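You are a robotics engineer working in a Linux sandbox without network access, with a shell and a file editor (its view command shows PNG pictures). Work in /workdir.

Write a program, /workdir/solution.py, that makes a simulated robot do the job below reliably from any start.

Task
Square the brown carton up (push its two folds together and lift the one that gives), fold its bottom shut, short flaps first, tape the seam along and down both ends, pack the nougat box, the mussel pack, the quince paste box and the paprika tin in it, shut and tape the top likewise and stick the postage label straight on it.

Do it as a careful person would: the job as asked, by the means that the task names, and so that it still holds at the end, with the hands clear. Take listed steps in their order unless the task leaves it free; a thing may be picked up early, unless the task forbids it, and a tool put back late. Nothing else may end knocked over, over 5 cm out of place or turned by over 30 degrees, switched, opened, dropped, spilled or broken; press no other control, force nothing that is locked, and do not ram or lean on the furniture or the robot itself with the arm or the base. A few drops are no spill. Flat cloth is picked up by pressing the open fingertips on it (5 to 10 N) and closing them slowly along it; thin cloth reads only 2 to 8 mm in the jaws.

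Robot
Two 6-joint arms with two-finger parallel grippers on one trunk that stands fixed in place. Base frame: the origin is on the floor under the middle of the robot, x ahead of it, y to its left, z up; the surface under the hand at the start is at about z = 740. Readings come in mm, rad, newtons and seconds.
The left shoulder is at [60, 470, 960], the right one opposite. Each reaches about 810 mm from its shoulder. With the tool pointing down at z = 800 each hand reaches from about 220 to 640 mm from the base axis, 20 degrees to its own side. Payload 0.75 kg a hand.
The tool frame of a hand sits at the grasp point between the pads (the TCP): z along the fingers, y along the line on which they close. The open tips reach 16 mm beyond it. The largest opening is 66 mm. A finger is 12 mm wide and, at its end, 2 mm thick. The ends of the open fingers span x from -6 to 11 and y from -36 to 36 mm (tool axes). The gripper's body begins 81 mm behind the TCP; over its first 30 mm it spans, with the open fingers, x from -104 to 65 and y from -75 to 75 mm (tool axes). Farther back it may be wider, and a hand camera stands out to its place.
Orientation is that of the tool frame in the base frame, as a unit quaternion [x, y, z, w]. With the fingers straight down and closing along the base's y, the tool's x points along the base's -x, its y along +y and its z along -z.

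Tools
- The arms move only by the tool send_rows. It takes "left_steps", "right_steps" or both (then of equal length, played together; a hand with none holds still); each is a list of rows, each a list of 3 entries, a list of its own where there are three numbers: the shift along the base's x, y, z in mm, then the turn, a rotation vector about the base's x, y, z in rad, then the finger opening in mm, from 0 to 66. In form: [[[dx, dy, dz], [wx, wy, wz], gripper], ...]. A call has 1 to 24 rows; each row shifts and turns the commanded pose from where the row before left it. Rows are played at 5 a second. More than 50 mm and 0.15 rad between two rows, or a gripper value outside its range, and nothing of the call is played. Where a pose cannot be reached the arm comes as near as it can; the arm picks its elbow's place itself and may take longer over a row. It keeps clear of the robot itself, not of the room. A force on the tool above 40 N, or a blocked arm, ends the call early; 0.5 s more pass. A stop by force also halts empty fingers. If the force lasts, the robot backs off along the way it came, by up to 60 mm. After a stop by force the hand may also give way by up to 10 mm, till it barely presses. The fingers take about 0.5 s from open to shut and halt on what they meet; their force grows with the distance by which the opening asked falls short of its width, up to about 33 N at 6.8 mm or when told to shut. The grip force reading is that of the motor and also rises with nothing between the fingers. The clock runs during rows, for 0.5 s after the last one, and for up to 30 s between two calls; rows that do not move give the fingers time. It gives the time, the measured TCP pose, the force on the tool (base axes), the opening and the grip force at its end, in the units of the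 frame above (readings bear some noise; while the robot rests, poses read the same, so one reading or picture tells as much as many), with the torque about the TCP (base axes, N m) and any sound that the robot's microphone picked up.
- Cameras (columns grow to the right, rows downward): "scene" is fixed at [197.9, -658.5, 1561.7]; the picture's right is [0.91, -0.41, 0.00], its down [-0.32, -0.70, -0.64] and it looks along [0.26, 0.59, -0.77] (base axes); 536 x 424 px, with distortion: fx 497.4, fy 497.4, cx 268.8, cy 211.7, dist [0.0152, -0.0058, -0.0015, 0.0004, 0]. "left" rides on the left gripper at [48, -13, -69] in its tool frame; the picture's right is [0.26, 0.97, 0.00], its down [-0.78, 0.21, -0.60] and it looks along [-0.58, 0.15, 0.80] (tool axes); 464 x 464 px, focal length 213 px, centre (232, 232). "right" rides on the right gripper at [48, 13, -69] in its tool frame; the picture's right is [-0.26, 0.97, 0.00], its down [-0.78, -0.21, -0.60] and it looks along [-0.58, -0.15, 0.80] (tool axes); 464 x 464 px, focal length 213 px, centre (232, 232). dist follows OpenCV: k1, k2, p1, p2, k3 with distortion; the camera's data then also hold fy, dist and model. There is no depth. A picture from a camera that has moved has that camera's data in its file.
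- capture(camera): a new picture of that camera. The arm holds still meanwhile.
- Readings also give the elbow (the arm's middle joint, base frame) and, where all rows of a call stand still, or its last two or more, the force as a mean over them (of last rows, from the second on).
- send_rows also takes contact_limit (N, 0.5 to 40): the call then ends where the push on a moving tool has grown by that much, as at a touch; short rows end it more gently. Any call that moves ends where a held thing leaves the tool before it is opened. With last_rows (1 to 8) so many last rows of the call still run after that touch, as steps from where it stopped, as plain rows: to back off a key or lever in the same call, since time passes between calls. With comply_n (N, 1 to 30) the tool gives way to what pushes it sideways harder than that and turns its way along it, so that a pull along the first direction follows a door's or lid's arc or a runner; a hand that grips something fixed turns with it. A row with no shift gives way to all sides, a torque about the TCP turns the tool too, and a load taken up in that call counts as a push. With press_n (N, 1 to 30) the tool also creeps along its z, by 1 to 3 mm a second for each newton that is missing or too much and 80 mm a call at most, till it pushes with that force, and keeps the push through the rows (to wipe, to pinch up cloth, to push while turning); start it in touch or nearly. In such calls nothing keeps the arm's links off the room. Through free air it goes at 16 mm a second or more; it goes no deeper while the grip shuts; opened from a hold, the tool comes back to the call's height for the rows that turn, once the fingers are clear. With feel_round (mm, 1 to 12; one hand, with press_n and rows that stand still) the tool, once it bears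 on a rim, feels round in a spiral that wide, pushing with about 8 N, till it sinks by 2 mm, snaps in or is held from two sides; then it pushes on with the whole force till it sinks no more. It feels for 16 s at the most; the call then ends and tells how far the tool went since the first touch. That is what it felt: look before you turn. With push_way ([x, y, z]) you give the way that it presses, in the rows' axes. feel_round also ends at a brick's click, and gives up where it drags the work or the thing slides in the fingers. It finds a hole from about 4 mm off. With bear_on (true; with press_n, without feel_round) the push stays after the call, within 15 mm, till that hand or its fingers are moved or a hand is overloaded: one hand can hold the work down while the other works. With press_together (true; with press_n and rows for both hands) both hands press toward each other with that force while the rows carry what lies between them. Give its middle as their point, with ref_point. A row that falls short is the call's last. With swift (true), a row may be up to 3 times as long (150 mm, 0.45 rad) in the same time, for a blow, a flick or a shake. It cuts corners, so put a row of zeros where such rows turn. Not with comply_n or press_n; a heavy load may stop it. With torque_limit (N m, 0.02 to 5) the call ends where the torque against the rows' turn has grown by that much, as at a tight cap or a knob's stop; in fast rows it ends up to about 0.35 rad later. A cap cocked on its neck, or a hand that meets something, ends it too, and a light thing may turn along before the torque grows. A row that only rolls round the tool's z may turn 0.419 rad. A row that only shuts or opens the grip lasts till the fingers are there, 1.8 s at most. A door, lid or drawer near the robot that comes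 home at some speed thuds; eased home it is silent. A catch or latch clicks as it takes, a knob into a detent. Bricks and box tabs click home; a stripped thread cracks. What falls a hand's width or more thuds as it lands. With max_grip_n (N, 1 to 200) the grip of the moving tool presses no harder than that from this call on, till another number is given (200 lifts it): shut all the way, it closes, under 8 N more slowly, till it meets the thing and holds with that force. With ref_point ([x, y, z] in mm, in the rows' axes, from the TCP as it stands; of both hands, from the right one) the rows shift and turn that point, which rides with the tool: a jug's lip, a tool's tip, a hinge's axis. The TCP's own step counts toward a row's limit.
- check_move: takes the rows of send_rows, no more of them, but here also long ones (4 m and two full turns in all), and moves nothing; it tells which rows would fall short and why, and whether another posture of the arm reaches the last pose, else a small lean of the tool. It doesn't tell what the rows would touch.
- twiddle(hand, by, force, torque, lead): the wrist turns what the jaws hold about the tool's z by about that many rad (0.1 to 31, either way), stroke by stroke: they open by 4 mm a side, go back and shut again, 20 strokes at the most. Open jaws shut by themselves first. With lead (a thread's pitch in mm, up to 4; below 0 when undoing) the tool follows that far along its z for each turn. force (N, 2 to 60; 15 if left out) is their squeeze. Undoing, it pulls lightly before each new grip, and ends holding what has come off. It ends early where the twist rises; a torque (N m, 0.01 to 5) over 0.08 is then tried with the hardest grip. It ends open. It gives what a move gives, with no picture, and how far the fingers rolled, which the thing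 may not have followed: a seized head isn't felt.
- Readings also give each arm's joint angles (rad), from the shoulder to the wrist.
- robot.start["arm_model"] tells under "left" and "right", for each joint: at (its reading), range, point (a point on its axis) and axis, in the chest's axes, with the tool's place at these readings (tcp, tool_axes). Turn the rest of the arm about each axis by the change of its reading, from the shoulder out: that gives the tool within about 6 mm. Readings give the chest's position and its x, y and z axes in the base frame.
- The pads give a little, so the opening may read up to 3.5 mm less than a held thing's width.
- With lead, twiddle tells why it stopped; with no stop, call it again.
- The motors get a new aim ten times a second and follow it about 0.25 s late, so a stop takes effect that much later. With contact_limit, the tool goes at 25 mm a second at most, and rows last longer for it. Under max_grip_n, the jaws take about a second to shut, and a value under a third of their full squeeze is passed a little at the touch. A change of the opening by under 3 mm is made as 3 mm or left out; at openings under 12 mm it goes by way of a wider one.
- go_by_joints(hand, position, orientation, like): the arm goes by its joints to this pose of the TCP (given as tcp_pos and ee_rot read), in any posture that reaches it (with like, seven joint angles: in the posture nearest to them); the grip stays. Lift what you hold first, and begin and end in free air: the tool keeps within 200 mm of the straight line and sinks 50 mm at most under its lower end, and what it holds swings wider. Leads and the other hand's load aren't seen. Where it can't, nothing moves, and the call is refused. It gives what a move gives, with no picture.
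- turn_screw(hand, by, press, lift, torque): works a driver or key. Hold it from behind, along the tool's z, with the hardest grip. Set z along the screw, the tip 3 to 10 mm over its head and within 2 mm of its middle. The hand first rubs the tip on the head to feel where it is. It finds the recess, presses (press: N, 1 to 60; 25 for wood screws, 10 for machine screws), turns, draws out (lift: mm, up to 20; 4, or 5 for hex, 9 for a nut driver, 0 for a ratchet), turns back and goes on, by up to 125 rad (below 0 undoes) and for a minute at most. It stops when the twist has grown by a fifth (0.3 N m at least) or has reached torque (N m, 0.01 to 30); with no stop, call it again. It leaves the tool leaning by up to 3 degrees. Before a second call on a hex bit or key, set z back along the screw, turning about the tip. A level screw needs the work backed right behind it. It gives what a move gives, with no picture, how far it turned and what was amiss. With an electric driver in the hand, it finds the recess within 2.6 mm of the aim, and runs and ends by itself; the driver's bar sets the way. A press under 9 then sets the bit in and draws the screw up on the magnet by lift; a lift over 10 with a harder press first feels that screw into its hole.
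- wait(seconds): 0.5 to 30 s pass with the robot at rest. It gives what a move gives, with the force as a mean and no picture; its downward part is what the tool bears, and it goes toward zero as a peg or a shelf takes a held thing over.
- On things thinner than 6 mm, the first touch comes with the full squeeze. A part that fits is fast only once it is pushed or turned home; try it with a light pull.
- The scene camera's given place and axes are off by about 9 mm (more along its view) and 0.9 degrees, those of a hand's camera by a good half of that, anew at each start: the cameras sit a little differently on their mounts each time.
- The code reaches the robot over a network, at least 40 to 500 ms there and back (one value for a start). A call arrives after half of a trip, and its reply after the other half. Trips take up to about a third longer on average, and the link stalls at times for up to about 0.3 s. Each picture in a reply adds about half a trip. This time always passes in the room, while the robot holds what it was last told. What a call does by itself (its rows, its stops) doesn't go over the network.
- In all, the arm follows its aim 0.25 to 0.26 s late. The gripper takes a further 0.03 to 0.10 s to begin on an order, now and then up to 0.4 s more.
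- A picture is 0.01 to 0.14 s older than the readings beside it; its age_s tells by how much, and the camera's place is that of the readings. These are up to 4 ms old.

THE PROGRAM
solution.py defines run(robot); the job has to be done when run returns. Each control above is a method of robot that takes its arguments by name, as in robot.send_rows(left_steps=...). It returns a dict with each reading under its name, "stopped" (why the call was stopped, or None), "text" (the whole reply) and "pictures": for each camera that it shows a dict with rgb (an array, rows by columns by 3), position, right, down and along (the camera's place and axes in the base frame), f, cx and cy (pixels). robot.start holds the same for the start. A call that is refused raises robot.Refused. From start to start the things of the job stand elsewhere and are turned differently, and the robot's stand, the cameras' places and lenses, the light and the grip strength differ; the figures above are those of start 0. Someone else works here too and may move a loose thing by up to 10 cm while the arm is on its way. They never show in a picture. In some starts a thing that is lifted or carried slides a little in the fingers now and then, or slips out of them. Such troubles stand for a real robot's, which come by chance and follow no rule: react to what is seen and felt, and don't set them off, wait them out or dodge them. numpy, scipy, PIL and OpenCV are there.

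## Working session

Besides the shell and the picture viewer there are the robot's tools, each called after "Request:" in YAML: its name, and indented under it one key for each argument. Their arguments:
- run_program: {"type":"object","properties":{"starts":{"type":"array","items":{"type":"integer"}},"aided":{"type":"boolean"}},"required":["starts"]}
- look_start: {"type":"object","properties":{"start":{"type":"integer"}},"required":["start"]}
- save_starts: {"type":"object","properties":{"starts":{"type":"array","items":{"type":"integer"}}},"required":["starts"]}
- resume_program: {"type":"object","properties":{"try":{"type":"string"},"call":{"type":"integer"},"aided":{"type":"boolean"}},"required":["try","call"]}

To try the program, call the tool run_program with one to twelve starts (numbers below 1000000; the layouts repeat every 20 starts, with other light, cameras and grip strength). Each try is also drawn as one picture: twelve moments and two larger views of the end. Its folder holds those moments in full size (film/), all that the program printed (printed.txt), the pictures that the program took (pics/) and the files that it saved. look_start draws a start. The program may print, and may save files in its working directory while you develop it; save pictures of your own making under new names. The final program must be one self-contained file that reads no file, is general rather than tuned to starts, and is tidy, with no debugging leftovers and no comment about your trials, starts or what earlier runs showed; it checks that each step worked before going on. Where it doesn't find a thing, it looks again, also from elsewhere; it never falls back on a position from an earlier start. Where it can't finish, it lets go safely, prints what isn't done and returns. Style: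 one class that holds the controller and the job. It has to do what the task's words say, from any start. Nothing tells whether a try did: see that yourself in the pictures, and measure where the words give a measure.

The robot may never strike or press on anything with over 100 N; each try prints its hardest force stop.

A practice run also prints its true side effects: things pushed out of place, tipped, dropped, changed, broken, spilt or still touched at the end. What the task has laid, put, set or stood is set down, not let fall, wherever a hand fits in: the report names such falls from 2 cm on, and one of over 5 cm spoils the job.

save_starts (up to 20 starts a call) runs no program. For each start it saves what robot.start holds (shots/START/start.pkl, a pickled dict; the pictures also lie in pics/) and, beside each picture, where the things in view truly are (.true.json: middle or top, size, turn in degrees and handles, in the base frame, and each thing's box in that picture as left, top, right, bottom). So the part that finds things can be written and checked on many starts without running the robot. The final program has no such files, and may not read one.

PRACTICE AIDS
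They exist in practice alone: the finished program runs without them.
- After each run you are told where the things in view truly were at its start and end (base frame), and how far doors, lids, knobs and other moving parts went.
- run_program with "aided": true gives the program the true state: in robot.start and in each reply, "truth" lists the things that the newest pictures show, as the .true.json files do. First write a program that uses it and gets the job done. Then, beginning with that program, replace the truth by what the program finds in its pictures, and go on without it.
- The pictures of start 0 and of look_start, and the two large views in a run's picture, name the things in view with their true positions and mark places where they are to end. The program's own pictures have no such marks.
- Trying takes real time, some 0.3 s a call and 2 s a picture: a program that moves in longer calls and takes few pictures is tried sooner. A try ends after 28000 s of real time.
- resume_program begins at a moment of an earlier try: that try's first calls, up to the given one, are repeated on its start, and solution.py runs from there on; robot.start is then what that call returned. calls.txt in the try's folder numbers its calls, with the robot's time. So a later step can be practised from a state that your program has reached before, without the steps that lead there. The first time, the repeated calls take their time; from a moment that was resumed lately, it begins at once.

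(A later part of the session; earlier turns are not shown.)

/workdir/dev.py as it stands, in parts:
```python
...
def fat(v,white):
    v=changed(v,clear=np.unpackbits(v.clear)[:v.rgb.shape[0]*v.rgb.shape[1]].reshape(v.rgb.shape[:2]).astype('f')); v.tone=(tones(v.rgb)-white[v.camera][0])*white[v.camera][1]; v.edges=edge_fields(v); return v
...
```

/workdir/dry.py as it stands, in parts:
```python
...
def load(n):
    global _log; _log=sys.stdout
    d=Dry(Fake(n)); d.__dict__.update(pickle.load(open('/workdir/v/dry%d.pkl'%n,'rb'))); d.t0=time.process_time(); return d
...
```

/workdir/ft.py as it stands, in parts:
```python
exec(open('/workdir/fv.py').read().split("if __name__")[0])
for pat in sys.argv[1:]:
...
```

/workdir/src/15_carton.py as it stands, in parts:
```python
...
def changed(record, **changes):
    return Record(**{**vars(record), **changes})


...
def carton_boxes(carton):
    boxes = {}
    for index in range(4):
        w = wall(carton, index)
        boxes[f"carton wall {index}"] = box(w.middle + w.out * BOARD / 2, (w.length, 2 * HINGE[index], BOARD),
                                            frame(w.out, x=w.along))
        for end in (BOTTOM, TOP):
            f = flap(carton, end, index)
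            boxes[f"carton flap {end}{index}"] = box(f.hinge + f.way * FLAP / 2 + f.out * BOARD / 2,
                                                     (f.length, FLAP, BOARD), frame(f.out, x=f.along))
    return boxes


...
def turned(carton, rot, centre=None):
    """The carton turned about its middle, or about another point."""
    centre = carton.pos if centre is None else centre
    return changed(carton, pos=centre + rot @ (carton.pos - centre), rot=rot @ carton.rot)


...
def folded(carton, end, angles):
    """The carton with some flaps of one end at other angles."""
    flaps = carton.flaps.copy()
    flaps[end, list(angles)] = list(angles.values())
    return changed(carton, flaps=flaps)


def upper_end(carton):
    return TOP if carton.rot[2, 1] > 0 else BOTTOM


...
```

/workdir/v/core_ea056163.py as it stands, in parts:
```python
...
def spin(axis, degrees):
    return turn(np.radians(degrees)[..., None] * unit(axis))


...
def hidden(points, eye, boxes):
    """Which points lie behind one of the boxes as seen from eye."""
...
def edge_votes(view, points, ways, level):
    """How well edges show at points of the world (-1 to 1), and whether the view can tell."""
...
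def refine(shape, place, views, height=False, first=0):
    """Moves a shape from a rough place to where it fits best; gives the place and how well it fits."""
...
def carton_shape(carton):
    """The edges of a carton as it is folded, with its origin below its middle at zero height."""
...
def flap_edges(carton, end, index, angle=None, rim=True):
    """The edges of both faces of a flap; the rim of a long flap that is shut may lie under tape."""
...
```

```bash
cd /workdir; sed -n '/CK seal  call 380/,/FAILED seal/p' runs/091_start0/log.txt | cut -c1-200; echo; sed -n '/CK seal  call 188/,/spot/p' runs/091_start4/log.txt | cut -c1-200; ls runs/091_start0 runs/091_start0/pics | head -60; cat mont.py
```

```text
CK seal  call 380 t 783
   [386] fit 0.38 c 356 -211 859 yaw -12.5 up 0 -100 -0 th 88 fl 0 91 -3 88 | 9 0 -6 0 (lrs, 0 s)
         true    c 355 -211 859 yaw -13.2 up 0 -100 0 th 87 fl -1 89 -1 93 | 1 -0 1 1  err 1 -1 -0 0.7
    [387] fold_and_hold:1888 l 380 -100 958 e -1 0 -2 F -9 12 1 gap 0.0 | r 329 -320 963 e -0 -0 -2 F -0 -2 6 gap 0.0
    [388] fold_and_hold:1889 l 365 -177 928 e 1 0 9 F -8 14 7 gap 0.0 | r 350 -246 923 e 3 -1 2 F 1 -4 9 gap 0.0
    [389] fold_and_hold:1890 l 311 -204 937 e 7 1 15 F 5 -1 11 gap 0.0
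    [390] fold_and_hold:1891 l 307 -204 936 e 3 1 13 F 4 -2 23 gap 0.0
    [391] fold_and_hold:1893 r 338 -283 1007 e 1 1 -4 F 0 2 -7 gap 0.0
   [394] fit 0.27 c 313 -242 859 yaw -6.4 up 0 -100 -0 th 90 fl 48 84 81 84 | 9 0 -6 0 (rs, 1 s)
         true    c 311 -241 859 yaw -7.3 up 0 -100 0 th 92 fl 50 91 90 92 | 1 -0 -1 1  err 2 -1 0 0.9
   [397] fit 0.33 c 313 -242 859 yaw -6.6 up 0 -100 -0 th 90 fl 48 84 84 87 | 9 0 -6 0 (rsrs, 1 s)
         true    c 311 -241 859 yaw -7.3 up 0 -100 0 th 92 fl 50 91 90 92 | 1 -0 -1 1  err 2 -1 -0 0.8
  FAILED seal  : the long flaps did not shut @ fold_and_hold:1896 < seal:1980

CK seal  call 188 t 409
   [194] fit 0.40 c 363 -148 859 yaw -20.9 up 0 -100 0 th 88 fl 3 85 -6 91 | 0 0 0 0 (lrs, 0 s)
         true    c 363 -145 858 yaw -20.5 up -0 -100 -0 th 87 fl 1 86 -2 94 | 1 -0 1 -0  err -1 -3 0 -0.4
    [195] fold_and_hold:1888 l 406 -38 957 e -1 1 -2 F -14 12 0 gap 0.0 | r 321 -249 966 e 0 -1 -0 F 1 -1 4 gap 0.0
    [196] fold_and_hold:1889 l 379 -115 925 e 1 -0 7 F -6 6 7 gap 0.0 | r 351 -179 925 e 3 -1 5 F 2 -2 7 gap 0.0
    [197] fold_and_hold:1890 l 315 -135 928 e 1 -1 6 F 4 -5 6 gap 0.0
    [198] fold_and_hold:1891 l 314 -135 920 e 0 -1 -2 F 5 -6 18 gap 0.0
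    [199] fold_and_hold:1893 r 333 -217 1010 e -0 -1 -1 F 0 2 -8 gap 0.0
   [202] fit 0.31 c 359 -143 859 yaw -21.0 up 0 -100 0 th 90 fl 87 27 87 69 | 0 0 0 0 (rs, 1 s)
         true    c 359 -142 858 yaw -22.1 up -0 -100 0 th 92 fl 90 90 86 90 | 2 -0 1 -0  err -0 -1 0 1.1
   [205] fit 0.40 c 358 -142 859 yaw -21.6 up 0 -100 0 th 90 fl 84 90 87 36 | 0 0 0 0 (rsrs, 1 s)
         true    c 359 -142 858 yaw -22.1 up -0 -100 0 th 92 fl 90 90 86 90 | 2 -0 1 -0  err -1 -0 0 0.5
   tight right plan_gun stand 3 @1 (-95 -15 -133); gun handle 8 @2 (-45 0 -120)
   [207] spot gun moved 2.5 e 0.63 c 0.61 420 -477 774 0 err -1 -2 0 -1.2 tilt 0
runs/091_start0:
calls.txt
ck_150.00.pkl
ck_189.60.pkl
ck_213.70.pkl
ck_238.50.pkl
ck_326.10.pkl
ck_379.00.pkl
ck_407.00.pkl
ck_457.30.pkl
ck_484.90.pkl
ck_552.30.pkl
ck_582.20.pkl
ck_622.20.pkl
ck_716.00.pkl
ck_743.80.pkl
ck_782.80.pkl
ck_823.70.pkl
film
film.png
fit_0061.pkl
fit_0081.pkl
fit_0087.pkl
fit_0104.pkl
fit_0121.pkl
fit_0141.pkl
fit_0146.pkl
fit_0163.pkl
fit_0183.pkl
fit_0188.pkl
fit_0199.pkl
fit_0208.pkl
fit_0220.pkl
fit_0225.pkl
fit_0235.pkl
fit_0240.pkl
fit_0246.pkl
fit_0260.pkl
fit_0265.pkl
fit_0271.pkl
fit_0281.pkl
fit_0286.pkl
fit_0294.pkl
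fit_0309.pkl
fit_0317.pkl
fit_0331.pkl
fit_0336.pkl
fit_0341.pkl
fit_0348.pkl
fit_0358.pkl
fit_0365.pkl
fit_0379.pkl
fit_0386.pkl
fit_0394.pkl
fit_0397.pkl
fit_0405.pkl
log.txt
pics
printed.txt
solution.py
import sys, cv2, numpy as np
def mont(files, out, cols=3, scale=1.0, labels=True):
    ims=[]
    for f in files:
        im=cv2.imread(f) if isinstance(f,str) else f
        im=cv2.resize(im,None,fx=scale,fy=scale,interpolation=cv2.INTER_CUBIC if scale>1 else cv2.INTER_AREA)
        if labels and isinstance(f,str):
            cv2.putText(im,'/'.join(f.split('/')[-3:]).replace('/pics',''),(3,14),0,0.45,(0,255,255),1)
        ims.append(im)
    h=max(i.shape[0] for i in ims); w=max(i.shape[1] for i in ims)
    rows=(len(ims)+cols-1)//cols
    M=np.zeros((rows*h,cols*w,3),np.uint8)
    for k,i in enumerate(ims):
        M[k//cols*h:k//cols*h+i.shape[0],k%cols*w:k%cols*w+i.shape[1]]=i
    cv2.imwrite(out,M)
if __name__=='__main__':
    mont(sys.argv[4:],sys.argv[1],int(sys.argv[2]),float(sys.argv[3]))
```

```bash
cd /workdir; for s in 0 4 9 14; do echo "-- $s"; grep -E "open_up|buckle" runs/091_start$s/log.txt | cut -c1-170 | grep -v -E "open_up:17(1[0-9])"; done
```

```text
-- 0
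CK open_up  call 116 t 238
    [122] open_up:1698 l 382 -99 757 e -0 -2 8 F -12 22 13 gap 0.0 | r 495 -440 760 e -0 -1 6 F -12 -1 15
    [123] open_up:1703 l 380 -98 757 e -2 -1 0 F 10 -18 -7 gap 0.0 | r 494 -441 766 e -1 -2 -3 F 8 -0 -8
    [127] buckle:1682 l 379 -97 758 e -3 1 1 F 9 -16 -6 gap 0.0 | r 490 -416 772 e 2 -0 3 F 14 -1 -6
    [128] buckle:1683 l 379 -97 759 e -3 -0 2 F -4 7 -5 gap 0.0 | r 489 -414 772 e 1 1 3 F 10 -3 -6
    [129] buckle:1685 l 378 -105 764 e -4 -7 7 F 2 -4 -7 gap 0.0 | r 482 -398 797 e -5 14 1 F 4 -1 -8
    [130] buckle:1686 l 377 -112 771 e -5 -15 14 F 2 -1 -7 gap 0.0 | r 478 -388 799 e -9 24 3 F -1 -1 -6
    [131] buckle:1687 l 378 -104 766 e -4 -6 9 F 4 -10 -5 gap 0.0 | r 479 -388 852 e -2 6 1 F -0 1 -7
CK open_up  call 157 t 326
    [164] open_up:1698 l 360 -92 757 e 0 -2 8 F -10 19 13 gap 0.0 | r 493 -428 763 e -0 0 6 F -4 -3 18
    [165] open_up:1703 l 358 -91 757 e -1 -1 0 F 10 -18 -7 gap 0.0 | r 490 -428 769 e -3 0 -3 F 6 -0 -8
    [169] buckle:1682 l 358 -90 758 e -2 0 1 F 6 -13 -6 gap 0.0 | r 486 -406 773 e 1 -2 2 F 13 -1 -6
    [170] buckle:1683 l 357 -90 758 e -2 0 1 F -1 2 -6 gap 0.0 | r 485 -403 773 e 0 1 2 F 10 -4 -7
    [171] buckle:1685 l 357 -91 759 e -3 -1 2 F -0 2 -6 gap 0.0 | r 481 -404 799 e -2 -3 0 F 8 -10 -6
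    [172] buckle:1686 l 356 -92 760 e -3 -2 3 F -6 16 -4 gap 0.0 | r 481 -401 803 e -3 -1 4 F 15 -16 -4
    [173] buckle:1687 l 357 -91 760 e -2 -1 2 F 7 -12 -6 gap 0.0 | r 477 -385 853 e -0 -3 1 F 1 -3 -6
-- 4
CK open_up  call 71 t 184
    [77] open_up:1698 l 305 5 756 e -0 -2 8 F -7 14 16 gap 0.0 | r 464 -320 762 e -1 -1 5 F -10 -4 16
    [78] open_up:1703 l 303 7 757 e -2 -0 0 F 4 -11 -8 gap 0.0 | r 463 -321 770 e -1 -2 -0 F 6 1 -7
    [82] buckle:1682 l 303 8 757 e -2 1 1 F 3 -8 -7 gap 0.0 | r 455 -297 770 e 1 -1 0 F 12 -1 -5
    [83] buckle:1683 l 302 9 757 e -3 2 1 F -2 5 -5 gap 0.0 | r 453 -296 771 e -0 0 0 F 11 -3 -6
    [84] buckle:1685 l 303 9 758 e -2 1 1 F -4 11 -4 gap 0.0 | r 452 -294 798 e -0 -1 1 F 4 -10 -6
    [85] buckle:1686 l 302 7 759 e -3 -0 2 F -10 23 -4 gap 0.0 | r 452 -293 801 e 1 -1 4 F 7 -16 -3
    [86] buckle:1687 l 303 6 759 e -2 -1 3 F 1 -3 -5 gap 0.0 | r 446 -278 853 e 2 -2 2 F 3 -4 -4
-- 9
CK open_up  call 73 t 172
    [79] open_up:1698 l 377 -10 757 e 2 -0 9 F -11 14 14 gap 0.0 | r 497 -353 764 e 1 -2 8 F -6 -2 18
    [80] open_up:1703 l 377 -8 757 e 2 2 0 F 10 -12 -7 gap 0.0 | r 495 -354 771 e -0 -2 -1 F 12 1 -7
    [84] buckle:1682 l 376 -7 758 e 1 2 1 F 7 -9 -7 gap 0.0 | r 488 -327 774 e 1 1 1 F 13 1 -5
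    [85] buckle:1683 l 376 -6 758 e 1 3 1 F 8 -6 -6 gap 0.0 | r 487 -325 774 e -1 3 1 F 12 -3 -7
    [86] buckle:1685 l 377 -7 758 e 2 3 1 F 4 3 -5 gap 0.0 | r 485 -325 801 e -1 -0 1 F 2 -11 -6
    [87] buckle:1686 l 378 -8 759 e 3 2 2 F -0 11 -4 gap 0.0 | r 485 -322 805 e -1 3 5 F 12 -15 -2
    [88] buckle:1687 l 377 -7 760 e 2 2 2 F -0 3 -6 gap 0.0 | r 479 -306 854 e -1 0 0 F -1 -3 -5
-- 14
CK open_up  call 85 t 227
    [92] open_up:1698 l 339 17 760 e -1 -3 8 F -8 16 18 gap 0.0 | r 477 -318 767 e -0 -2 8 F -12 -4 18
    [93] open_up:1703 l 338 17 760 e -2 -3 0 F 9 -10 -7 gap 0.0 | r 477 -318 774 e 0 -2 -1 F 11 3 -6
    [97] buckle:1682 l 337 18 761 e -3 -2 1 F 5 -6 -6 gap 0.0 | r 471 -292 779 e 2 1 3 F 14 3 -6
    [98] buckle:1683 l 336 18 762 e -3 -2 2 F -1 0 -6 gap 0.0 | r 467 -284 779 e -1 8 4 F 11 3 -6
    [99] buckle:1685 l 339 12 766 e -0 -7 6 F -1 1 -7 gap 0.0 | r 461 -275 806 e -6 14 3 F -1 -1 -7
    [100] buckle:1686 l 341 6 771 e 2 -13 11 F -1 1 -6 gap 0.0 | r 456 -265 808 e -11 24 5 F 1 -0 -5
    [101] buckle:1687 l 337 13 767 e -2 -7 7 F 3 -6 -6 gap 0.0 | r 457 -265 858 e -4 6 2 F -2 -0 -7
CK open_up  call 117 t 309
    [125] open_up:1698 l 333 35 760 e 2 0 8 F -12 16 19 gap 0.0 | r 469 -298 767 e -1 2 8 F -10 -5 18
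    [126] open_up:1703 l 333 36 760 e 2 1 0 F 9 -10 -7 gap 0.0 | r 470 -298 775 e -1 2 -0 F 8 2 -7
    [129] buckle:1682 l 332 37 761 e 1 2 1 F 4 -6 -6 gap 0.0 | r 461 -277 776 e -0 -0 0 F 11 2 -5
    [130] buckle:1683 l 332 37 761 e 0 2 1 F 4 -2 -5 gap 0.0 | r 460 -276 776 e -1 1 0 F 14 -0 -6
    [131] buckle:1685 l 332 37 761 e 1 2 1 F -5 12 -5 gap 0.0 | r 460 -274 803 e -0 -1 0 F 2 -11 -8
    [132] buckle:1686 l 333 36 763 e 2 1 3 F -9 18 -4 gap 0.0 | r 460 -272 808 e -0 1 5 F 11 -14 -2
    [133] buckle:1687 l 333 36 763 e 2 1 3 F 4 -2 -6 gap 0.0 | r 454 -256 857 e -0 -1 1 F 3 -2 -6
```

```bash
cd /workdir; sed -n '/spot gun/,$p' runs/091_start4/log.txt | cut -c1-190 | head -30; echo ------; sed -n '/CK seal  call 234/,/FAILED/p' runs/091_start9/log.txt | cut -c1-190
```

```text
   [207] spot gun moved 2.5 e 0.63 c 0.61 420 -477 774 0 err -1 -2 0 -1.2 tilt 0
   tight right plan_gun stand 2 @1 (-95 -15 -133); gun handle 8 @2 (-45 0 -120)
    [208] approach:1402 r 347 -496 804 e -1 -0 -1 F 2 -3 6 gap 59.8
    [209] grasp:1422 r 369 -495 766 e 1 -0 0 F -4 -0 7 gap 59.8
    [210] grasp:1426 r 370 -496 765 e 2 -0 -0 F -6 -0 6 gap 21.8
    [211] grasp:1433 r 365 -493 781 e -3 2 -4 F 4 -1 -16 gap 21.8
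  [212] STOPPED stopped in row 5 (right hand): the held thing left the tool; the commanded pose is now the measured one
  FAILED seal  : stopped in row 5 (right hand): the held thing left the tool; the commanded pose is now the measured one @ follow:914 < glide:933 < trace:937 < grasp:1434
    [213] withdraw:1473 l 313 -132 985 e -0 2 -7 F -2 1 -7 gap 0.0
   [216] spot gun moved 11.6 e 0.69 c 0.74 410 -477 774 3 err -0 -2 0 -0.0 tilt 0
    [218] travel:1141 l 290 -11 1065 e -1 2 -6 F 9 -13 4
   [222] fit 0.44 c 360 -142 859 yaw -21.8 up 0 -100 0 th 90 fl 54 90 51 90 | 0 -6 0 -3 (lrs, 2 s)
         true    c 359 -141 858 yaw -22.2 up -0 -100 -0 th 92 fl 53 89 50 90 | 2 -0 1 -0  err 1 -1 0 0.4
CK seal  call 223 t 471
   [229] fit 0.39 c 360 -143 859 yaw -22.1 up 0 -100 0 th 90 fl 54 90 51 90 | 0 -6 0 -3 (lrs, 0 s)
         true    c 359 -141 859 yaw -22.2 up 0 -100 0 th 92 fl 53 89 50 90 | 2 -0 1 -0  err 1 -2 0 0.1
    [230] fold_and_hold:1888 l 383 -84 955 e -0 0 -6 F -13 15 -0 gap 0.0 | r 339 -197 962 e 1 0 -1 F 2 -2 5 gap 0.0
    [231] fold_and_hold:1889 l 375 -110 923 e 2 -1 5 F 4 -3 7 gap 0.0 | r 350 -172 927 e 2 2 5 F 2 -1 10 gap 0.0
    [232] fold_and_hold:1890 l 317 -128 924 e 5 0 1 F 5 -4 6 gap 0.0
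    [233] fold_and_hold:1891 l 311 -130 920 e -1 -2 -2 F 5 -7 20 gap 0.0
    [234] fold_and_hold:1893 r 333 -211 1011 e 1 -0 -1 F -0 2 -8 gap 0.0
   [237] fit 0.32 c 359 -144 859 yaw -20.7 up 0 -100 0 th 90 fl 87 30 87 90 | 0 -6 0 -3 (rs, 1 s)
         true    c 356 -143 858 yaw -21.6 up -0 -100 -0 th 92 fl 90 90 87 90 | 2 -0 1 -0  err 3 -1 0 0.9
   [240] fit 0.35 c 359 -144 859 yaw -21.0 up 0 -100 0 th 90 fl 84 30 87 33 | 0 -6 0 -3 (rsrs, 1 s)
         true    c 356 -143 858 yaw -21.6 up -0 -100 -0 th 92 fl 90 90 87 90 | 2 -0 1 -0  err 2 -1 0 0.6
   tight right plan_gun stand -7 @1 (-95 -15 -133); gun handle 8 @2 (-45 -0 -120)
   [242] spot gun moved 1.8 e 0.62 c 0.61 410 -476 774 2 err -0 -1 0 -0.8 tilt 0
   tight right plan_gun stand -7 @1 (-95 -15 -133); gun handle 8 @2 (-45 -0 -120)
  [243] ! right hand out of reach, appro row 2 (row 2: the arm would meet the robot's body; short by 10.0 mm and 0.0 rad)
    [244] withdraw:1473 r 335 -495 900 e -4 2 -4 F -1 1 -3 gap 59.8
------
CK seal  call 234 t 456
   [241] fit 0.34 c 333 -178 858 yaw -9.4 up 0 -100 0 th 90 fl 48 90 48 90 | 3 42 0 -3 (lrs, 0 s)
         true    c 334 -177 858 yaw -9.5 up -0 -100 0 th 92 fl 51 88 51 90 | 2 -0 0 -1  err -2 -2 0 0.1
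    [242] fold_and_hold:1888 l 342 -113 960 e -1 1 -2 F -9 12 2 gap 0.0 | r 325 -242 966 e 2 0 -0 F 2 -1 5 gap 0.0
    [243] fold_and_hold:1889 l 339 -144 925 e 0 -1 6 F 3 -2 7 gap 0.0 | r 331 -210 924 e 3 2 3 F 2 -1 9 gap 0.0
    [244] fold_and_hold:1890 l 287 -175 928 e 4 -0 6 F 4 -4 7 gap 0.0
    [245] fold_and_hold:1891 l 284 -174 920 e 1 1 -2 F 3 -5 16 gap 0.0
    [246] fold_and_hold:1893 r 323 -252 1007 e 1 -0 -3 F 1 1 -7 gap 0.0
   [249] fit 0.34 c 317 -184 858 yaw -4.9 up 0 -100 0 th 90 fl 84 84 84 90 | 3 42 0 -3 (rs, 1 s)
         true    c 319 -185 858 yaw -5.2 up 0 -100 0 th 92 fl 90 90 89 90 | -1 -0 4 -1  err -2 0 0 0.3
   [251] spot gun moved 1.8 e 0.68 c 0.58 440 -506 774 361 err -0 1 0 -0.3 tilt 0
    [252] approach:1402 r 369 -525 804 e 0 -1 -1 F -7 0 5 gap 60.0
    [253] grasp:1422 r 390 -525 764 e 1 -0 -1 F -5 0 9 gap 60.0
    [254] grasp:1426 r 391 -525 763 e 2 -0 -2 F -7 2 6 gap 22.0
    [255] grasp:1433 r 386 -523 777 e -2 1 -8 F 6 -2 -19 gap 22.0
    [256] grasp:1434 r 386 -524 877 e -2 0 -8 F 9 -3 -16 gap 22.0
    [259] lay_tape:1943 r 488 -192 1035 e 0 -2 -12 F 9 2 -0 gap 22.0
    [262] meet_wall:1934 r 472 -189 1045 e -0 0 -2 F 16 5 -2 gap 22.0
    [263] meet_wall:1934 r 469 -188 1045 e 1 0 -1 F 18 5 -2 gap 22.0
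    [264] meet_wall:1934 r 467 -189 1046 e 3 -1 -1 F 19 5 -2 gap 22.0
    [265] meet_wall:1934 r 463 -189 1046 e 3 -1 -0 F 18 4 -3 gap 22.0
    [266] meet_wall:1934 r 459 -189 1046 e 3 -2 -0 F 18 4 -2 gap 22.0
    [267] meet_wall:1934 r 456 -189 1046 e 4 -2 -0 F 18 5 -1 gap 22.4
    [268] meet_wall:1934 r 452 -189 1046 e 4 -2 -0 F 19 5 -2 gap 22.4
    [269] meet_wall:1934 r 448 -188 1045 e 4 -2 -1 F 17 4 -1 gap 23.2
    [270] meet_wall:1934 r 445 -189 1045 e 5 -3 -1 F 19 5 -1 gap 23.2
    [271] meet_wall:1936 r 442 -189 1046 e 5 -4 -1 F 21 4 -2 gap 23.2
    [272] lay_tape:1946 r 432 -185 1118 e 1 1 -9 F 15 5 2 gap 22.0
    [273] lay_tape:1947 r 428 -183 1117 e -3 2 3 F 12 5 10 gap 22.0
    [274] lay_tape:1948 r 328 -178 1117 e -1 -1 3 F 8 4 12 gap 22.0
    [275] lay_tape:1949 l 282 -174 921 e -1 1 -1 F -2 8 6 gap 0.0
    [276] lay_tape:1950 l 294 -105 921 e 1 1 -1 F 2 -2 5 gap 0.0
    [277] lay_tape:1951 l 294 -105 921 e 1 1 -1 F 4 -6 17 gap 0.0
    [278] lay_tape:1952 r 72 -157 1040 e 1 -2 -8 F 7 -7 -2 gap 23.2
    [279] lay_tape:1953 r 67 -155 1049 e 1 -2 -6 F 3 1 -9 gap 22.0
    [280] lay_tape:1954 r 41 -154 1018 e 1 -2 -7 F -1 -0 2 gap 22.0
    [281] meet_wall:1934 r 48 -154 1017 e -0 -2 -8 F -9 8 -6 gap 22.0
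    [282] meet_wall:1934 r 52 -154 1017 e -0 -1 -8 F -8 8 -6 gap 22.0
    [283] meet_wall:1934 r 55 -155 1017 e -2 -2 -8 F -11 8 -4 gap 22.0
    [284] meet_wall:1934 r 58 -154 1018 e -3 -1 -7 F -11 8 -4 gap 22.0
    [285] meet_wall:1934 r 61 -154 1017 e -3 -1 -8 F -11 8 -5 gap 22.4
    [286] meet_wall:1934 r 66 -155 1018 e -3 -1 -7 F -12 9 -5 gap 23.2
    [287] meet_wall:1934 r 69 -156 1018 e -3 -1 -7 F -12 7 -3 gap 23.2
    [288] meet_wall:1936 r 71 -155 1019 e -5 -1 -6 F -13 7 -4 gap 23.2
    [289] lay_tape:1957 r 72 -155 979 e -3 -0 -4 F -7 0 4 gap 23.6
    [290] lay_tape:1958 r 132 -159 1027 e -6 1 -3 F -9 1 -4 gap 23.2
    [291] lay_tape:1957 r 80 -158 977 e 1 -3 -6 F 5 -8 -3 gap 23.2
    [292] lay_tape:1958 r 134 -158 1027 e -8 2 -3 F -10 1 -4 gap 23.2
    [293] lay_tape:1957 r 84 -158 976 e 0 -3 -7 F 5 -6 -2 gap 23.2
    [294] lay_tape:1958 r 137 -159 1027 e -9 2 -3 F -11 2 -4 gap 23.2
    [295] lay_tape:1960 r 81 -158 1025 e 0 -2 -7 F 5 -8 -6 gap 22.0
    [296] lay_tape:1961 l 296 -103 921 e 2 2 -1 F -5 6 6 gap 0.0
    [297] lay_tape:1962 l 300 -77 979 e 1 1 -3 F 8 -12 -2 gap 0.0
  [298] ! heard snap
    [298] lay_tape:1963 r 69 -156 1130 e -2 -1 -11 F 2 -0 -10 gap 22.0
    [302] put_back:1450 r 386 -524 780 e -2 0 -5 F -6 2 3 gap 22.0
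    [305] put_back:1452 r 391 -525 765 e 3 0 3 F -6 1 8 gap 22.0
    [306] let_go:1438 r 393 -525 765 e 5 -0 3 F -4 2 8 gap 60.0
    [307] put_back:1455 r 369 -525 862 e 1 -0 -3 F 8 -2 -10 gap 60.0
   [312] fit 0.37 c 341 -189 858 yaw 0.2 up 0 -100 0 th 90 fl 90 90 90 90 | 3 42 0 -3 (lrs, 0 s)
         true    c 342 -187 858 yaw -1.0 up -0 -100 0 th 92 fl 90 90 90 90 | 1 -0 2 -1  err -1 -2 0 1.2
   tape cover [1.   1.   0.75 0.  ]
  FAILED seal  : the tape does not reach down both ends @ seal:1993
```

```bash
cd /workdir; sed -n '279,300p' runs/091_start9/calls.txt | cut -c1-200; ls runs/091_start9/pics | tail -30 | tr '\n' ' '; cat crop.py
```

```text
279 528.8 s send_rows
280 531.2 s send_rows
281 531.9 s send_rows
282 532.7 s send_rows
283 533.5 s send_rows
284 534.3 s send_rows
285 535.1 s send_rows
286 535.9 s send_rows
287 536.7 s send_rows
288 537.5 s send_rows
289 539.2 s send_rows
290 542.2 s send_rows
291 544.8 s send_rows
292 547.8 s send_rows
293 550.4 s send_rows
294 553.4 s send_rows
295 555.8 s send_rows
296 556.9 s send_rows
297 558.0 s send_rows
298 559.6 s send_rows
299 565.3 s send_rows
300 570.7 s send_rows
347_right.json 347_right.png 350_right.json 350_right.png 352_left.json 352_left.png 354_right.json 354_right.png 355_scene.json 355_scene.png 360_left.json 360_left.png 361_right.json 361_right.png 362_scene.json 362_scene.png 369_right.json 369_right.png 370_scene.json 370_scene.png 372_right.json 372_right.png 373_scene.json 373_scene.png 378_left.json 378_left.png 380_right.json 380_right.png 381_scene.json 381_scene.png import sys,glob,cv2,numpy as np
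# crop.py out cols scale x0 y0 x1 y1 files...
out,cols,sc=sys.argv[1],int(sys.argv[2]),float(sys.argv[3]); x0,y0,x1,y1=map(int,sys.argv[4:8]); ims=[]
for f in sys.argv[8:]:
    im=cv2.resize(cv2.imread(f)[y0:y1,x0:x1],None,fx=sc,fy=sc,interpolation=cv2.INTER_CUBIC); cv2.putText(im,f.split('/')[-1][:5],(2,12),0,.45,(0,255,255)); ims.append(im)
while len(ims)%cols: ims.append(ims[0]*0)
cv2.imwrite(out,np.vstack([np.hstack(ims[i:i+cols]) for i in range(0,len(ims),cols)]))
```

```bash
cd /workdir; ls runs/091_start9/pics | grep png | awk -F_ '$1>=305 && $1<=325' | tr '\n' ' '; python3 mont.py v/a.png 3 1.0 $(ls runs/091_start9/pics/*.png | awk -F'[/_]' '$5>=308 && $5<=320' | head -6)
```

```text
Traceback (most recent call last):
  File "/workdir/mont.py", line 17, in <module>
    mont(sys.argv[4:],sys.argv[1],int(sys.argv[2]),float(sys.argv[3]))
    ~~~~^^^^^^^^^^^^^^^^^^^^^^^^^^^^^^^^^^^^^^^^^^^^^^^^^^^^^^^^^^^^^^
  File "/workdir/mont.py", line 10, in mont
    h=max(i.shape[0] for i in ims); w=max(i.shape[1] for i in ims)
ValueError: max() iterable argument is empty
```

```bash
cd /workdir; ls runs/091_start9/pics | grep png | tr '\n' ' '; export OMP_NUM_THREADS=1 OPENBLAS_NUM_THREADS=1; python3 fv.py 091_start9:312
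```

```text
000_left.png 000_right.png 000_scene.png 007_left.png 010_left.png 012_left.png 015_left.png 019_left.png 022_left.png 024_left.png 027_left.png 029_left.png 033_left.png 040_right.png 043_right.png 045_right.png 048_right.png 051_right.png 055_right.png 057_right.png 060_right.png 062_right.png 066_right.png 070_scene.png 077_left.png 078_right.png 079_scene.png 088_left.png 090_right.png 091_scene.png 095_left.png 096_right.png 097_scene.png 117_left.png 119_right.png 120_scene.png 124_left.png 125_right.png 126_scene.png 135_left.png 137_right.png 138_scene.png 144_left.png 145_right.png 146_scene.png 156_left.png 158_right.png 159_scene.png 163_left.png 164_right.png 165_scene.png 172_left.png 174_right.png 175_scene.png 179_left.png 180_right.png 181_scene.png 192_left.png 194_right.png 195_scene.png 199_left.png 200_right.png 201_scene.png 211_left.png 213_right.png 214_scene.png 219_left.png 220_right.png 221_scene.png 236_left.png 238_right.png 239_scene.png 244_left.png 245_right.png 246_scene.png 253_right.png 254_scene.png 259_left.png 261_right.png 262_scene.png 268_left.png 269_right.png 270_scene.png 277_right.png 278_scene.png 280_right.png 341_left.png 344_right.png 345_scene.png 347_right.png 350_right.png 352_left.png 354_right.png 355_scene.png 360_left.png 361_right.png 362_scene.png 369_right.png 370_scene.png 372_right.png 373_scene.png 378_left.png 380_right.png 381_scene.png 
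```

```bash
cd /workdir; P=runs/091_start9/pics; python3 mont.py v/a.png 3 1.0 $P/344_right.png $P/347_right.png $P/350_right.png
```

```text
(no output)
```

View /workdir/v/a.png

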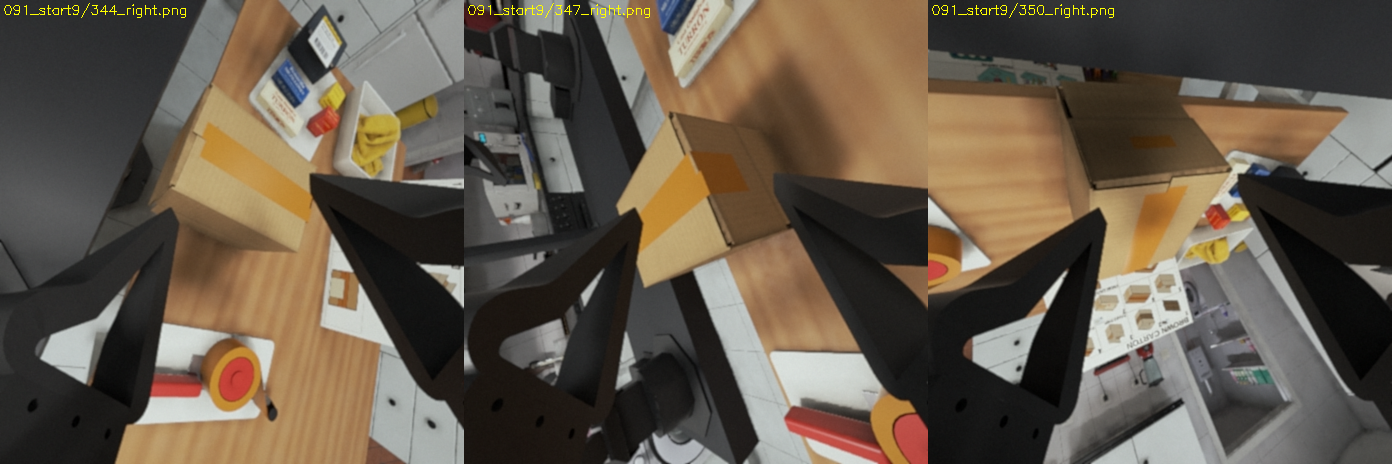

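```bash
cd /workdir; ls runs | tail -22 | tr '\n' ' '; ls runs/*/fit_*.pkl | wc -l; du -sh runs; df -h /workdir | tail -1; cat src/70_pack.py src/80_label.py
```

```text
082_start13 082_start15 082_start16 082_start17 082_start18 082_start19 083_start0 083_start16 084_start16 085_start13 085_start14 085_start4 085_start6 086_start6 087_start6 088_start6 089_start6 090_start6 091_start0 091_start14 091_start4 091_start9 203
1.7G	runs
/dev/vda        252G  3.2G   78G   4% /
    # ------------------------------------------------------------------ packing

    def plan_spread(self, carton):
        """Each hand bends a long flap outward, so that a hand fits in."""
        strokes = []
        for hand, index in long_sides(carton).items():
            inward, start = SIDE[hand] * lid(carton)[2], np.clip(carton.flaps[TOP, index], -30, 25)
            rot, tilt, _, roll = tool_options([15, 22, 30, 38, 46], heading(inward) + np.arange(-75, 76, 15))
            across = np.degrees(np.arctan2(rot[..., 2] @ inward, -rot[:, 2, 2]))
            pos = [on_flap(flap(carton, TOP, index, angle), -1, rot)
                   for angle in np.r_[start + 15, start + 15, np.linspace(start, -95, 7)]]
            pos = [pos[0] + 50 * Z, *pos[1:], pos[-1] + 60 * Z - 15 * inward, pos[-1] + 110 * Z]
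            cost = np.where(across < 39, (tilt + across) / 20 + 2 * (roll == 0), np.inf)
            strokes.append(self.choose(hand, np.stack(pos, 1), rot[:, None], cost, 12, 0, opening=0,
                                       ignore=(f"carton flap {TOP}{index}",), beside=strokes and strokes[0]))
        return strokes

    def spread(self):
        strokes = self.plan_spread(self.carton)
        self.set_about(*strokes)
        self.trace(strokes, [1], 20)
        self.trace(strokes, range(2, 9), 10)
        self.call("wait", seconds=3)
        self.believe(folded(self.carton, TOP, {FRONT: -52, BACK: -52}))
        self.trace(strokes, [9, 10], 15)
        self.see_carton(loose=[TOP])

    def size_of(self, name):
        return 2 * self.things[name].shape.boxes[0].half

    def plan_move(self, hand, name, place, grips, there=None, turning=None, heights=()):
        """Takes a thing at its place by one of some grips, and sets it down there, turned so, from some heights."""
        path = [(there + (turning @ grips.held_pos[..., None])[..., 0] + height, turning @ grips.held_rot) for height in heights]
        if place is not None:
            path = [(placed(grips.pos, place) + z * Z, spin(Z, place[3]) @ grips.rot) for z in (85, 25, 0, 15, 70)] + path
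        width = self.size_of(name)[1]
        stroke = self.choose(hand, *stacked(path), grips.cost, 12, -4, leap=[4] * (len(path) > 5),
                             opening=min(width + 10, OPEN), touch=(name, "table", "board", f"carton flap {BOTTOM}"))
        return changed(stroke, grip=picked(grips, stroke.index), opening=min(width + 22, OPEN))

    def plan_pack(self, carton, name, hand, place=None):
        """Things at the ends go in leaning about their inner lower edge, to keep the hand off the short flaps."""
        (_, ahead, left), size, way = lid(carton), self.size_of(name), np.sign(SLOTS[name][0])
        grips = box_grips(size, [-16, -8, 0, 8, 16], [-16, -8, 0, 8, 16])
        i, lean, yaw = grid(np.arange(len(grips.pos)), [12, 16, 20, 24] if way else [0], [0, 180])
        leaning, half = spin(left, -way * lean), way * size[1] / 2 * ahead
        return self.plan_move(hand, name, place, changed(picked(grips, i), cost=grips.cost[i] + lean / 8),
                              self.slot(carton, name)[:3] - half + leaning @ half,
                              leaning @ spin(Z, heading(left) + yaw),
                              [z * Z - way * inward * ahead for z, inward in ((195, 8), (110, 8), (30, 4), (0, 0))])

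    def plan_relay(self, hand, name, spot=None):
        """Takes a thing however it can be reached, to set it down at a spot."""
        size, place = self.size_of(name), self.things[name].place
        grips = box_grips(size, np.arange(-48, 49, 12), vec(-0.2, 0, 0.2) * size[0], np.arange(-20, 21, 10), [-16, 0, 16])
        if spot is None:
            return self.plan_move(hand, name, place, grips)
        i, yaw = grid(np.arange(len(grips.pos)), [0, 180])
        return self.plan_move(hand, name, place, picked(grips, i), spot[:3], spin(Z, spot[3] + yaw), np.outer([70, 35, 12, -3], Z))

    def slot(self, carton, name):
        """The place of a thing in the carton."""
        _, ahead, left = lid(carton)
        x, y, _ = carton.pos + SLOTS[name][0] * ahead + SLOTS[name][1] * left
        return vec(x, y, self.table + 2 * BOARD, heading(left))

    def meeting_spots(self):
        """Spots of the table where the left hand could leave a thing for the right one, and how bad each is."""
        points = plane(np.arange(max(self.table_edge + 45, 240), 560, 15), np.arange(-260, 260, 15), self.table).reshape(-1, 3)
        bad = sum(np.maximum(norm((points - shoulder(hand))[:, :2]) - reach, 0) / 15
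                  for hand, reach in (("left", 610), ("right", 560)))
        for height, wanted in ((20, 80), (70, 80), (110, 110), (150, 110)):
            room = [box_distance(b, points + height * Z) for name, b in self.world.items()
                    if not name.startswith(("table", "board"))]
            bad = bad + np.maximum(wanted - np.min(room, 0), 0) / 15
        rim = np.abs(self.on_board(points))
        return points, bad + np.maximum(35 - rim, 0) / 3

    def on_board(self, points):
        """How far points lie within the rim of the goods' board, seen from above."""
        board = self.world["board of goods"]
        return -box_distance(changed(board, half=board.half + 1000 * Z), points)

    def meeting_spot(self, hand, name):
        """The place where a hand best leaves a thing for the right one to pack, or None."""
        (points, bad), edges = self.meeting_spots(), self.things[name].shape.edges[:, :3]
        i, yaw = grid(np.argsort(bad)[:200], np.arange(0, 180, 15))
        places = np.column_stack([points[i], yaw])
        within = self.on_board(placed(edges, places))
        places[:, 2] += TRAY * (within.min(-1) > 0)
        good = ((within.min(-1) > 0) | (within.max(-1) < -8)) & (self.room_for(placed(edges, places) + 20 * Z) > 17)
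        best, least = None, np.inf
        for count, place in enumerate(places[good][np.argsort((bad[i] + 2 * self.rng.random(len(i)))[good])][:200]):
            if count > 25 and least < np.inf:
                break
            with suppress(RuntimeError):
                strain = self.plan_pack(self.carton, name, "right", place).strain + self.plan_relay(hand, name, place).strain
                if strain < least:
                    best, least = place, strain
        return best

    def move_good(self, name, plan, place):
        stroke, size = self.approach(name, plan), self.size_of(name)
        hand, grip = stroke.hand, stroke.grip
        self.grasp(name, stroke, size[1], 15, fill(box((size[2] / 2 * Z - grip.held_pos) @ grip.held_rot, size, grip.held_rot.T), 12))
        self.travel(hand, stroke.q[5], pace=0.8)
        for j, step in ((6, 20), (7, 12)):
            self.trace([stroke], [j], step)
            self.settle(hand)
        self.trace([stroke], [8], 6)
        self.let_go(hand, min(size[1] + 10, OPEN))
        self.note(name, self.things[name].shape, place)
        self.trace([stroke], [7, 6, 5], 15)
        if self.spot(name, [self.snapshot(hand)]) is None:
            self.find_again(name)

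    def easiest(self, plan):
        """The stroke of the hand that can best carry out a plan, or None."""
        strokes = []
        for hand in SIDE:
            with suppress(RuntimeError):
                strokes.append(plan(hand))
        return min(strokes, key=lambda stroke: stroke.strain, default=None)

    def pack_next(self):
        """Takes a thing to the carton, or to where the hand that reaches into the carton can take it.

        The things for the carton's ends go in first; one that is not yet due is moved only to make way.
        """
        waiting = [name for name in GOODS if name not in self.inside]
        due = [name for name in waiting if SLOTS[name][0]] or waiting[:1]
        for name in due + [name for name in waiting if name not in due + self.passed]:
            def plan(hand):
                return self.plan_pack(self.carton, name, hand, self.things[name].place)

            packing = name in due and self.easiest(plan)
            if not packing or (packing.strain > 12 and name not in self.passed):
                taking = self.easiest(lambda hand: self.plan_relay(hand, name))
                spot = self.meeting_spot(taking.hand, name) if taking else None
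                if spot is not None:
                    self.move_good(name, lambda: self.plan_relay(taking.hand, name, spot), spot)
                    self.passed.append(name)
                    return
            if packing:
                self.move_good(name, lambda: plan(packing.hand), self.slot(self.carton, name))
                self.see_carton(loose=[TOP], hands=[packing.hand])
                return
        raise RuntimeError(f"no hand can take the {due[0]}")

    def packed(self, name):
        return (np.abs((self.things[name].place[:3] - self.carton.pos) @ self.carton.rot[:, ::2])
                < (LENGTH / 2, WIDTH / 2)).all()

    def pack(self):
        def whole_plan(carton):
            strokes = [self.plan_pack(carton, name, "right") for name in list(GOODS)[:2]]
            return strokes + [Record(strain=2 * self.meeting_spots()[1].min())]

        for _ in range(3):
            if self.carton.flaps[TOP, [FRONT, BACK]].max() > -30:
                self.bring(self.plan_spread, self.carry, (380, -150, -20))
                self.attempt(self.spread)
        if not self.inside:
            self.bring(whole_plan, self.carry, (380, -280, -10), (35, 70, 15))
        for _ in range(24):
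            self.attempt(self.pack_next)
            for name in GOODS:
                if name not in self.inside and self.packed(name):
                    self.inside.append(name)
                    del self.world[name]
            self.imagine(self.carton)
            if len(self.inside) == len(GOODS):
                return
        raise RuntimeError("not all things are in the carton")
    # ------------------------------------------------------------------ labelling

    def plan_label(self, carton):
        """Pinches a corner of the label's free end and lays it lengthwise on a long flap, hanging end first."""
        (top, ahead, left), place = lid(carton), self.things["label"].place
        azimuth, roll, yaw, along, steeper = grid([-75, -65, -55, -45, 45, 55, 65, 75], [0, 180], [0, 180],
                                                  [-32, -16, 0, 16, 32], [0, 7, 14])
        taking, laying = (frame(tilted(65 - part * steeper, azimuth), y=Z) @ spin(Z, roll) for part in (0, 1))
        side, back = np.outer(-np.sign(azimuth), Y), -unit(taking[..., 2] * [1, 1, 0])
        corner = (13 - LABEL[0] / 2) * X + (LABEL[1] / 2 - 15) * side
        path = [(placed(corner - taking @ TIP + off, place), spin(Z, place[3]) @ taking) for off in
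                (60 * back + 35 * Z, 32 * back, 0, 10 * Z - 15 * X, 130 * Z - 30 * X)]
        turning = spin(Z, heading(ahead) + yaw)
        middle = top + (turning @ (31 * side + np.outer(along, X))[..., None])[..., 0]
        offs = [z * Z - inward * unit(corner) for z, inward in ((120, 16), (85, 16), (65, 16), (45, 10), (25, 4), (10, 1), (0, 0))]
        path += [(middle + 3 * Z + (turning @ (corner - laying @ TIP + off)[..., None])[..., 0], turning @ laying)
                 for off in offs + [35 * back + 2 * Z, 65 * back + 60 * Z]]
        cost = (75 - np.abs(azimuth)) / 10 + np.abs(along) / 12 + steeper / 4
        stroke = self.easiest(lambda hand: self.choose(hand, *stacked(path), cost, 8, -5, leap=[4], opening=20,
                                                       ignore=("label",), touch=("carton",)))
        if not stroke:
            raise RuntimeError("no hand can take the label to the carton")
        return changed(stroke, opening=26, place=vec(*middle[stroke.index], heading(ahead) + yaw[stroke.index]))

    def lay_label(self):
        stroke = self.approach("label", lambda: self.plan_label(self.carton))
        hand, (place, rot) = stroke.hand, (self.things["label"].place, stroke.rot[2])
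        hanging = box((place[:3] - 35 * Z - stroke.pos[2]) @ rot, (90, LABEL[1], 70), rot.T @ spin(Z, place[3]))
        self.grasp("label", stroke, 0, 200, fill(hanging, 20))
        self.travel(hand, stroke.q[5], pace=0.4)
        self.settle(hand)
        self.trace([stroke], range(6, 12), 6)
        self.let_go(hand, 12)
        self.trace([stroke], [12], 5)
        self.trace([stroke], [13])
        self.things["label"] = Record(shape=label_shape("card"), place=stroke.place)
        self.see_carton()
        self.find_again("label")

    def plan_dab(self):
        """A fingertip presses the label down spot by spot, from its middle outward."""
        place = self.things["label"].place
        marks = [(x, y, z) for x in (0, 24, 48, -24, -48) for y in (0, -28, 28) for z in (12, 0)]
        points = placed(np.array([(0, 0, 70)] + marks + [(0, 0, 70)], float), place)
        rot, tilt, _, _ = tool_options([10, 25, 40], place[3] + vec(-90, 90))
        pos = np.stack([touching(point, Z, rot) for point in points], 1)
        return self.choose("right", pos, rot[:, None], tilt / 20, opening=0, touch=("carton", "label"))

    def dab(self):
        stroke = self.plan_dab()
        self.begin(stroke)
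        for j in range(1, len(stroke.pos) - 1, 2):
            self.trace([stroke], [j])
            self.trace([stroke], [j + 1], 6, pushes={"right": -4 * Z})
            self.trace([stroke], [j], pushes={"right": np.zeros(3)})
        self.trace([stroke], [-1])
        self.see_carton()
        self.find_again("label")

    def labelled(self):
        off = np.abs((self.things["label"].place[:3] - self.carton.pos) @ self.carton.rot[:, ::2])
        return (off < (HALF_LONG, HALF_WIDE)).all()

    def stick_label(self):
        for _ in range(4):
            if not self.labelled():
                self.bring(lambda carton: [self.plan_label(carton)], self.drag, (370, -130, -10), (35, 60, 15), 5)
                self.attempt(self.lay_label)
        if not self.labelled():
            raise RuntimeError("the label is not on the carton")
        self.attempt(self.dab)
        if abs(wrap(self.things["label"].place[3] - heading(lid(self.carton)[1]), 180)) > 8:
            raise RuntimeError("the label sits askew")
```

```bash
cd /workdir; export OMP_NUM_THREADS=1 OPENBLAS_NUM_THREADS=1; cat > fl.py <<'EOF'
exec(open('/workdir/fv.py').read().split("if __name__")[0])
def cases():
    out=[]
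    for f in sorted(glob.glob('/workdir/runs/*/fit_*.pkl')):
        d=pickle.load(open(f,'rb')); t=d['true']
        if t is None or abs(t.rot[2,1])<.9 or t.res>6 or not d['f'].get('reach',1): continue
        if not t.seen[upper_end(t)].any(): continue
        d['views']=[fat(v,d['white']) for v in d['views']]
        fit=refine(carton_shape(t),vec(*t.pos[:2],0,0),d['views'],first=1)
        k=changed(turned(t,spin(Z,fit.place[3])),pos=fit.place[:3]+t.pos*Z)
        yield f.split('/')[-2].replace('_start',':')+':'+f[-8:-4],k,d['views'],fit.edge
def total(k,views,level=1,bias=.15):
    sh=carton_shape(k); e=sh.edges.copy(); e[:,:2]+=k.pos[:2]; B=list(carton_boxes(k).values()); s=0
    for v in views:
        m=e[~hidden(e[:,:3],v.pos,B)]; vo,kn=edge_votes(v,m[:,:3],m[:,3:],level); s+=(vo-bias*kn).sum()
    return s
def own(k,end,index,views,angles,level=1,bias=.15):
    edges=np.array([flap_edges(k,end,index,a) for a in angles]); others=[b for n,b in carton_boxes(k).items() if n!=f"carton flap {end}{index}"]; T=np.zeros(len(angles))
    for v in views:
        vo,kn=edge_votes(v,edges[...,:3],edges[...,3:],level); T+=((vo-bias*kn)*~hidden(edges[...,:3],v.pos,others)).sum(-1)
    return T
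if __name__=='__main__':
    A=np.arange(-69,120,3.); R=[]
    for name,k,views,e in cases():
        end=upper_end(k); row=[]
        for i in range(4):
            o=own(k,end,i,views,A); full=np.array([total(folded(k,end,{i:a}),views) for a in A[::2]])
            R.append((name,i,k.flaps[end].copy(),o,full,len(views)))
            row.append('%4.0f:%4.0f %4.0f'%(k.flaps[end,i],A[o.argmax()],A[::2][full.argmax()]))
        print(name,len(views),'%.2f'%e,' | '.join(row),flush=True)
    pickle.dump(R,open('v/fl.pkl','wb'))
EOF
time python3 fl.py > v/fl.txt; wc -l v/fl.txt; awk 'NR%2==0' v/fl.txt | cut -c1-90
```

```text
95 v/fl.txt
088:6:0114 3 0.38    1:   3    3 |   -0:   0   -3 |    1:   3    3 |    0:   0    3
088:6:0131 2 0.35    1:   0    3 |   -0:   3    3 |   -0: 105   -3 |    2:   6    3
088:6:0146 2 0.26    0:   6    3 |   -0:   0    3 |   -0:  24   21 |    2:   3  -21
088:6:0165 2 0.18    0:  30  -15 |   96:  60   57 |   -2:  51   93 |    1: -24    3
088:6:0193 2 0.32   90:  87   75 |   90:  12   99 |   87:  87   87 |   90:   0  105
088:6:0257 6 0.45   90:  42   87 |   90:  99   99 |   90:  48   81 |   90:  90  117
088:6:0277 2 0.28   90:  42   39 |   90:  12   15 |   90:  72   75 |   90:  15   15
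088:6:0345 3 0.40   90:  63   63 |   90:  96   99 |   90:  48   51 |   90:  90   93
089:6:0308 3 0.41    0:   0    3 |    1:   0    3 |    1:   0   -3 |   -1:   0    3
089:6:0339 3 0.44  -52: -54  -51 |    1:   0    3 |  -46: -45  -45 |   -1:   3    3
089:6:0426 2 0.41  -51: -51  -51 |    1: 114    3 |  -46: -45  -45 |   -1:   3    3
089:6:0519 3 0.46  -51: -54  -51 |    1:   3    3 |  -46: -45  -45 |   -1:   0    3
090:6:0519 2 0.42  -51: -51  -51 |    1: 111    3 |  -46: -45  -45 |   -1:   3   15
090:6:0541 3 0.25  -52:   3   -3 |    1:   0    9 |  -46: -45  -45 |   -1:  30    3
090:6:0573 3 0.56  -52: -51  -51 |   86:  84   87 |  -46: -45  -45 |   84:  84   87
090:6:0593 4 0.40   90:  87   75 |   90:   0  105 |   88:  90   87 |   90:  12  105
090:6:0680 3 0.41   90:  42   45 |   90: -45   93 |   90:  51   81 |   90:  15   15
091:0:0199 3 0.39    1:   3    3 |   -0:   3    3 |   -1:   0   -3 |    0:   0    3
091:0:0235 3 0.39    1:   3    3 |   -0:   3   -3 |   -0:   0   -3 |    2:   3    3
091:0:0265 6 0.38    1:   0    3 |   83:  84   87 |   -1:  -3   -3 |    1:   3    3
091:0:0286 6 0.42    0:   0    3 |   83:  84   87 |   -1:  -3   -3 |    1:   3    3
091:0:0331 3 0.42    0:   3    3 |   89:  90   93 |   -1:  -3   -3 |   85:  87   87
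091:0:0341 9 0.49    0:   0    3 |   89:  90   87 |   -1:  -3   -3 |   85:  84   87
091:0:0379 3 0.40   -1:   0   -3 |   89:  90   93 |   -1:  -3   -3 |   93:  90   93
091:0:0397 4 0.38   50:  48   51 |   91:  81   81 |   90:  84   87 |   92:  81  -27
091:14:0165 3 0.41   -0:   0    3 |   -0:   0    3 |    0:   0   -3 |    0:   0    3
091:14:0189 3 0.41   -0:   0    3 |   -0:   0   -3 |   -0:   0   -3 |    1:   0    3
091:14:0209 6 0.40    0:   0    3 |   -0:   0    3 |   -0:   0   -3 |    1:   0    3
091:14:0230 3 0.39    0:   0    3 |   70:  69   69 |   -2:  -3   -3 |    1:   0    3
091:14:0240 9 0.43    0:   0    3 |   70:  69   69 |   -2:  -3   -3 |    1:   0    3
091:4:0133 3 0.43    1:   3    3 |    0:   0    3 |   -0:   0   -3 |    2:   0    3
091:4:0167 3 0.44    1:   3    3 |   86:  87   87 |   -2:  -3   -3 |    1:   0    3
091:4:0202 2 0.38   90:  87   93 |   90:  27   99 |   86:  87   87 |   90: -57  -21
091:4:0222 3 0.49   53:  54   51 |   89:  90   93 |   50:  51   51 |   90:  90   93
091:4:0240 4 0.45   90:  87   75 |   90:  27  111 |   87:  87   87 |   90: -57  117
091:4:0275 2 0.37   90:  87   87 |   90:  30   99 |   87:  87   87 |   90: -57  117
091:4:0298 3 0.49   53:  54   51 |   89:  90   93 |   51:  51   51 |   90: -18  -15
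091:4:0318 4 0.46   90:  87   87 |   90:  27   99 |   87:  87   87 |   90:  33  117
091:9:0115 3 0.41    0:   0    3 |   -0:   0    3 |   -0:   0   -3 |    0:   3    3
091:9:0149 3 0.36   -0:   0    3 |   -0:   0    3 |   -1:   0   -3 |    2:   3    3
091:9:0168 3 0.38   -0:   0    3 |   99:  99   99 |   -2:  -3   -3 |    1:   3    3
091:9:0186 3 0.42   -0:   3    3 |   87:  87   87 |   -2:  -3   -3 |   69:  66   69
091:9:0210 3 0.42   -0:   0    3 |   87:  87   87 |   -1:  -3   -3 |   93:  90   87
091:9:0233 3 0.41   51:  51   51 |   88: 102   99 |   51:  48   45 |   90:   0   -3
091:9:0312 3 0.44   90:  54   87 |   90:  12    9 |   90:  39   87 |   90:  -3   -3
091:9:0329 3 0.34   90:  72   87 |   90:  90   93 |   90:  63   87 |   90:  36  -33
091:9:0340 4 0.40   90:  54   81 |   90:   9    9 |   90:  69   69 |   90: -33  -33
real	2m22.263s
user	2m21.540s
sys	0m0.511s
```

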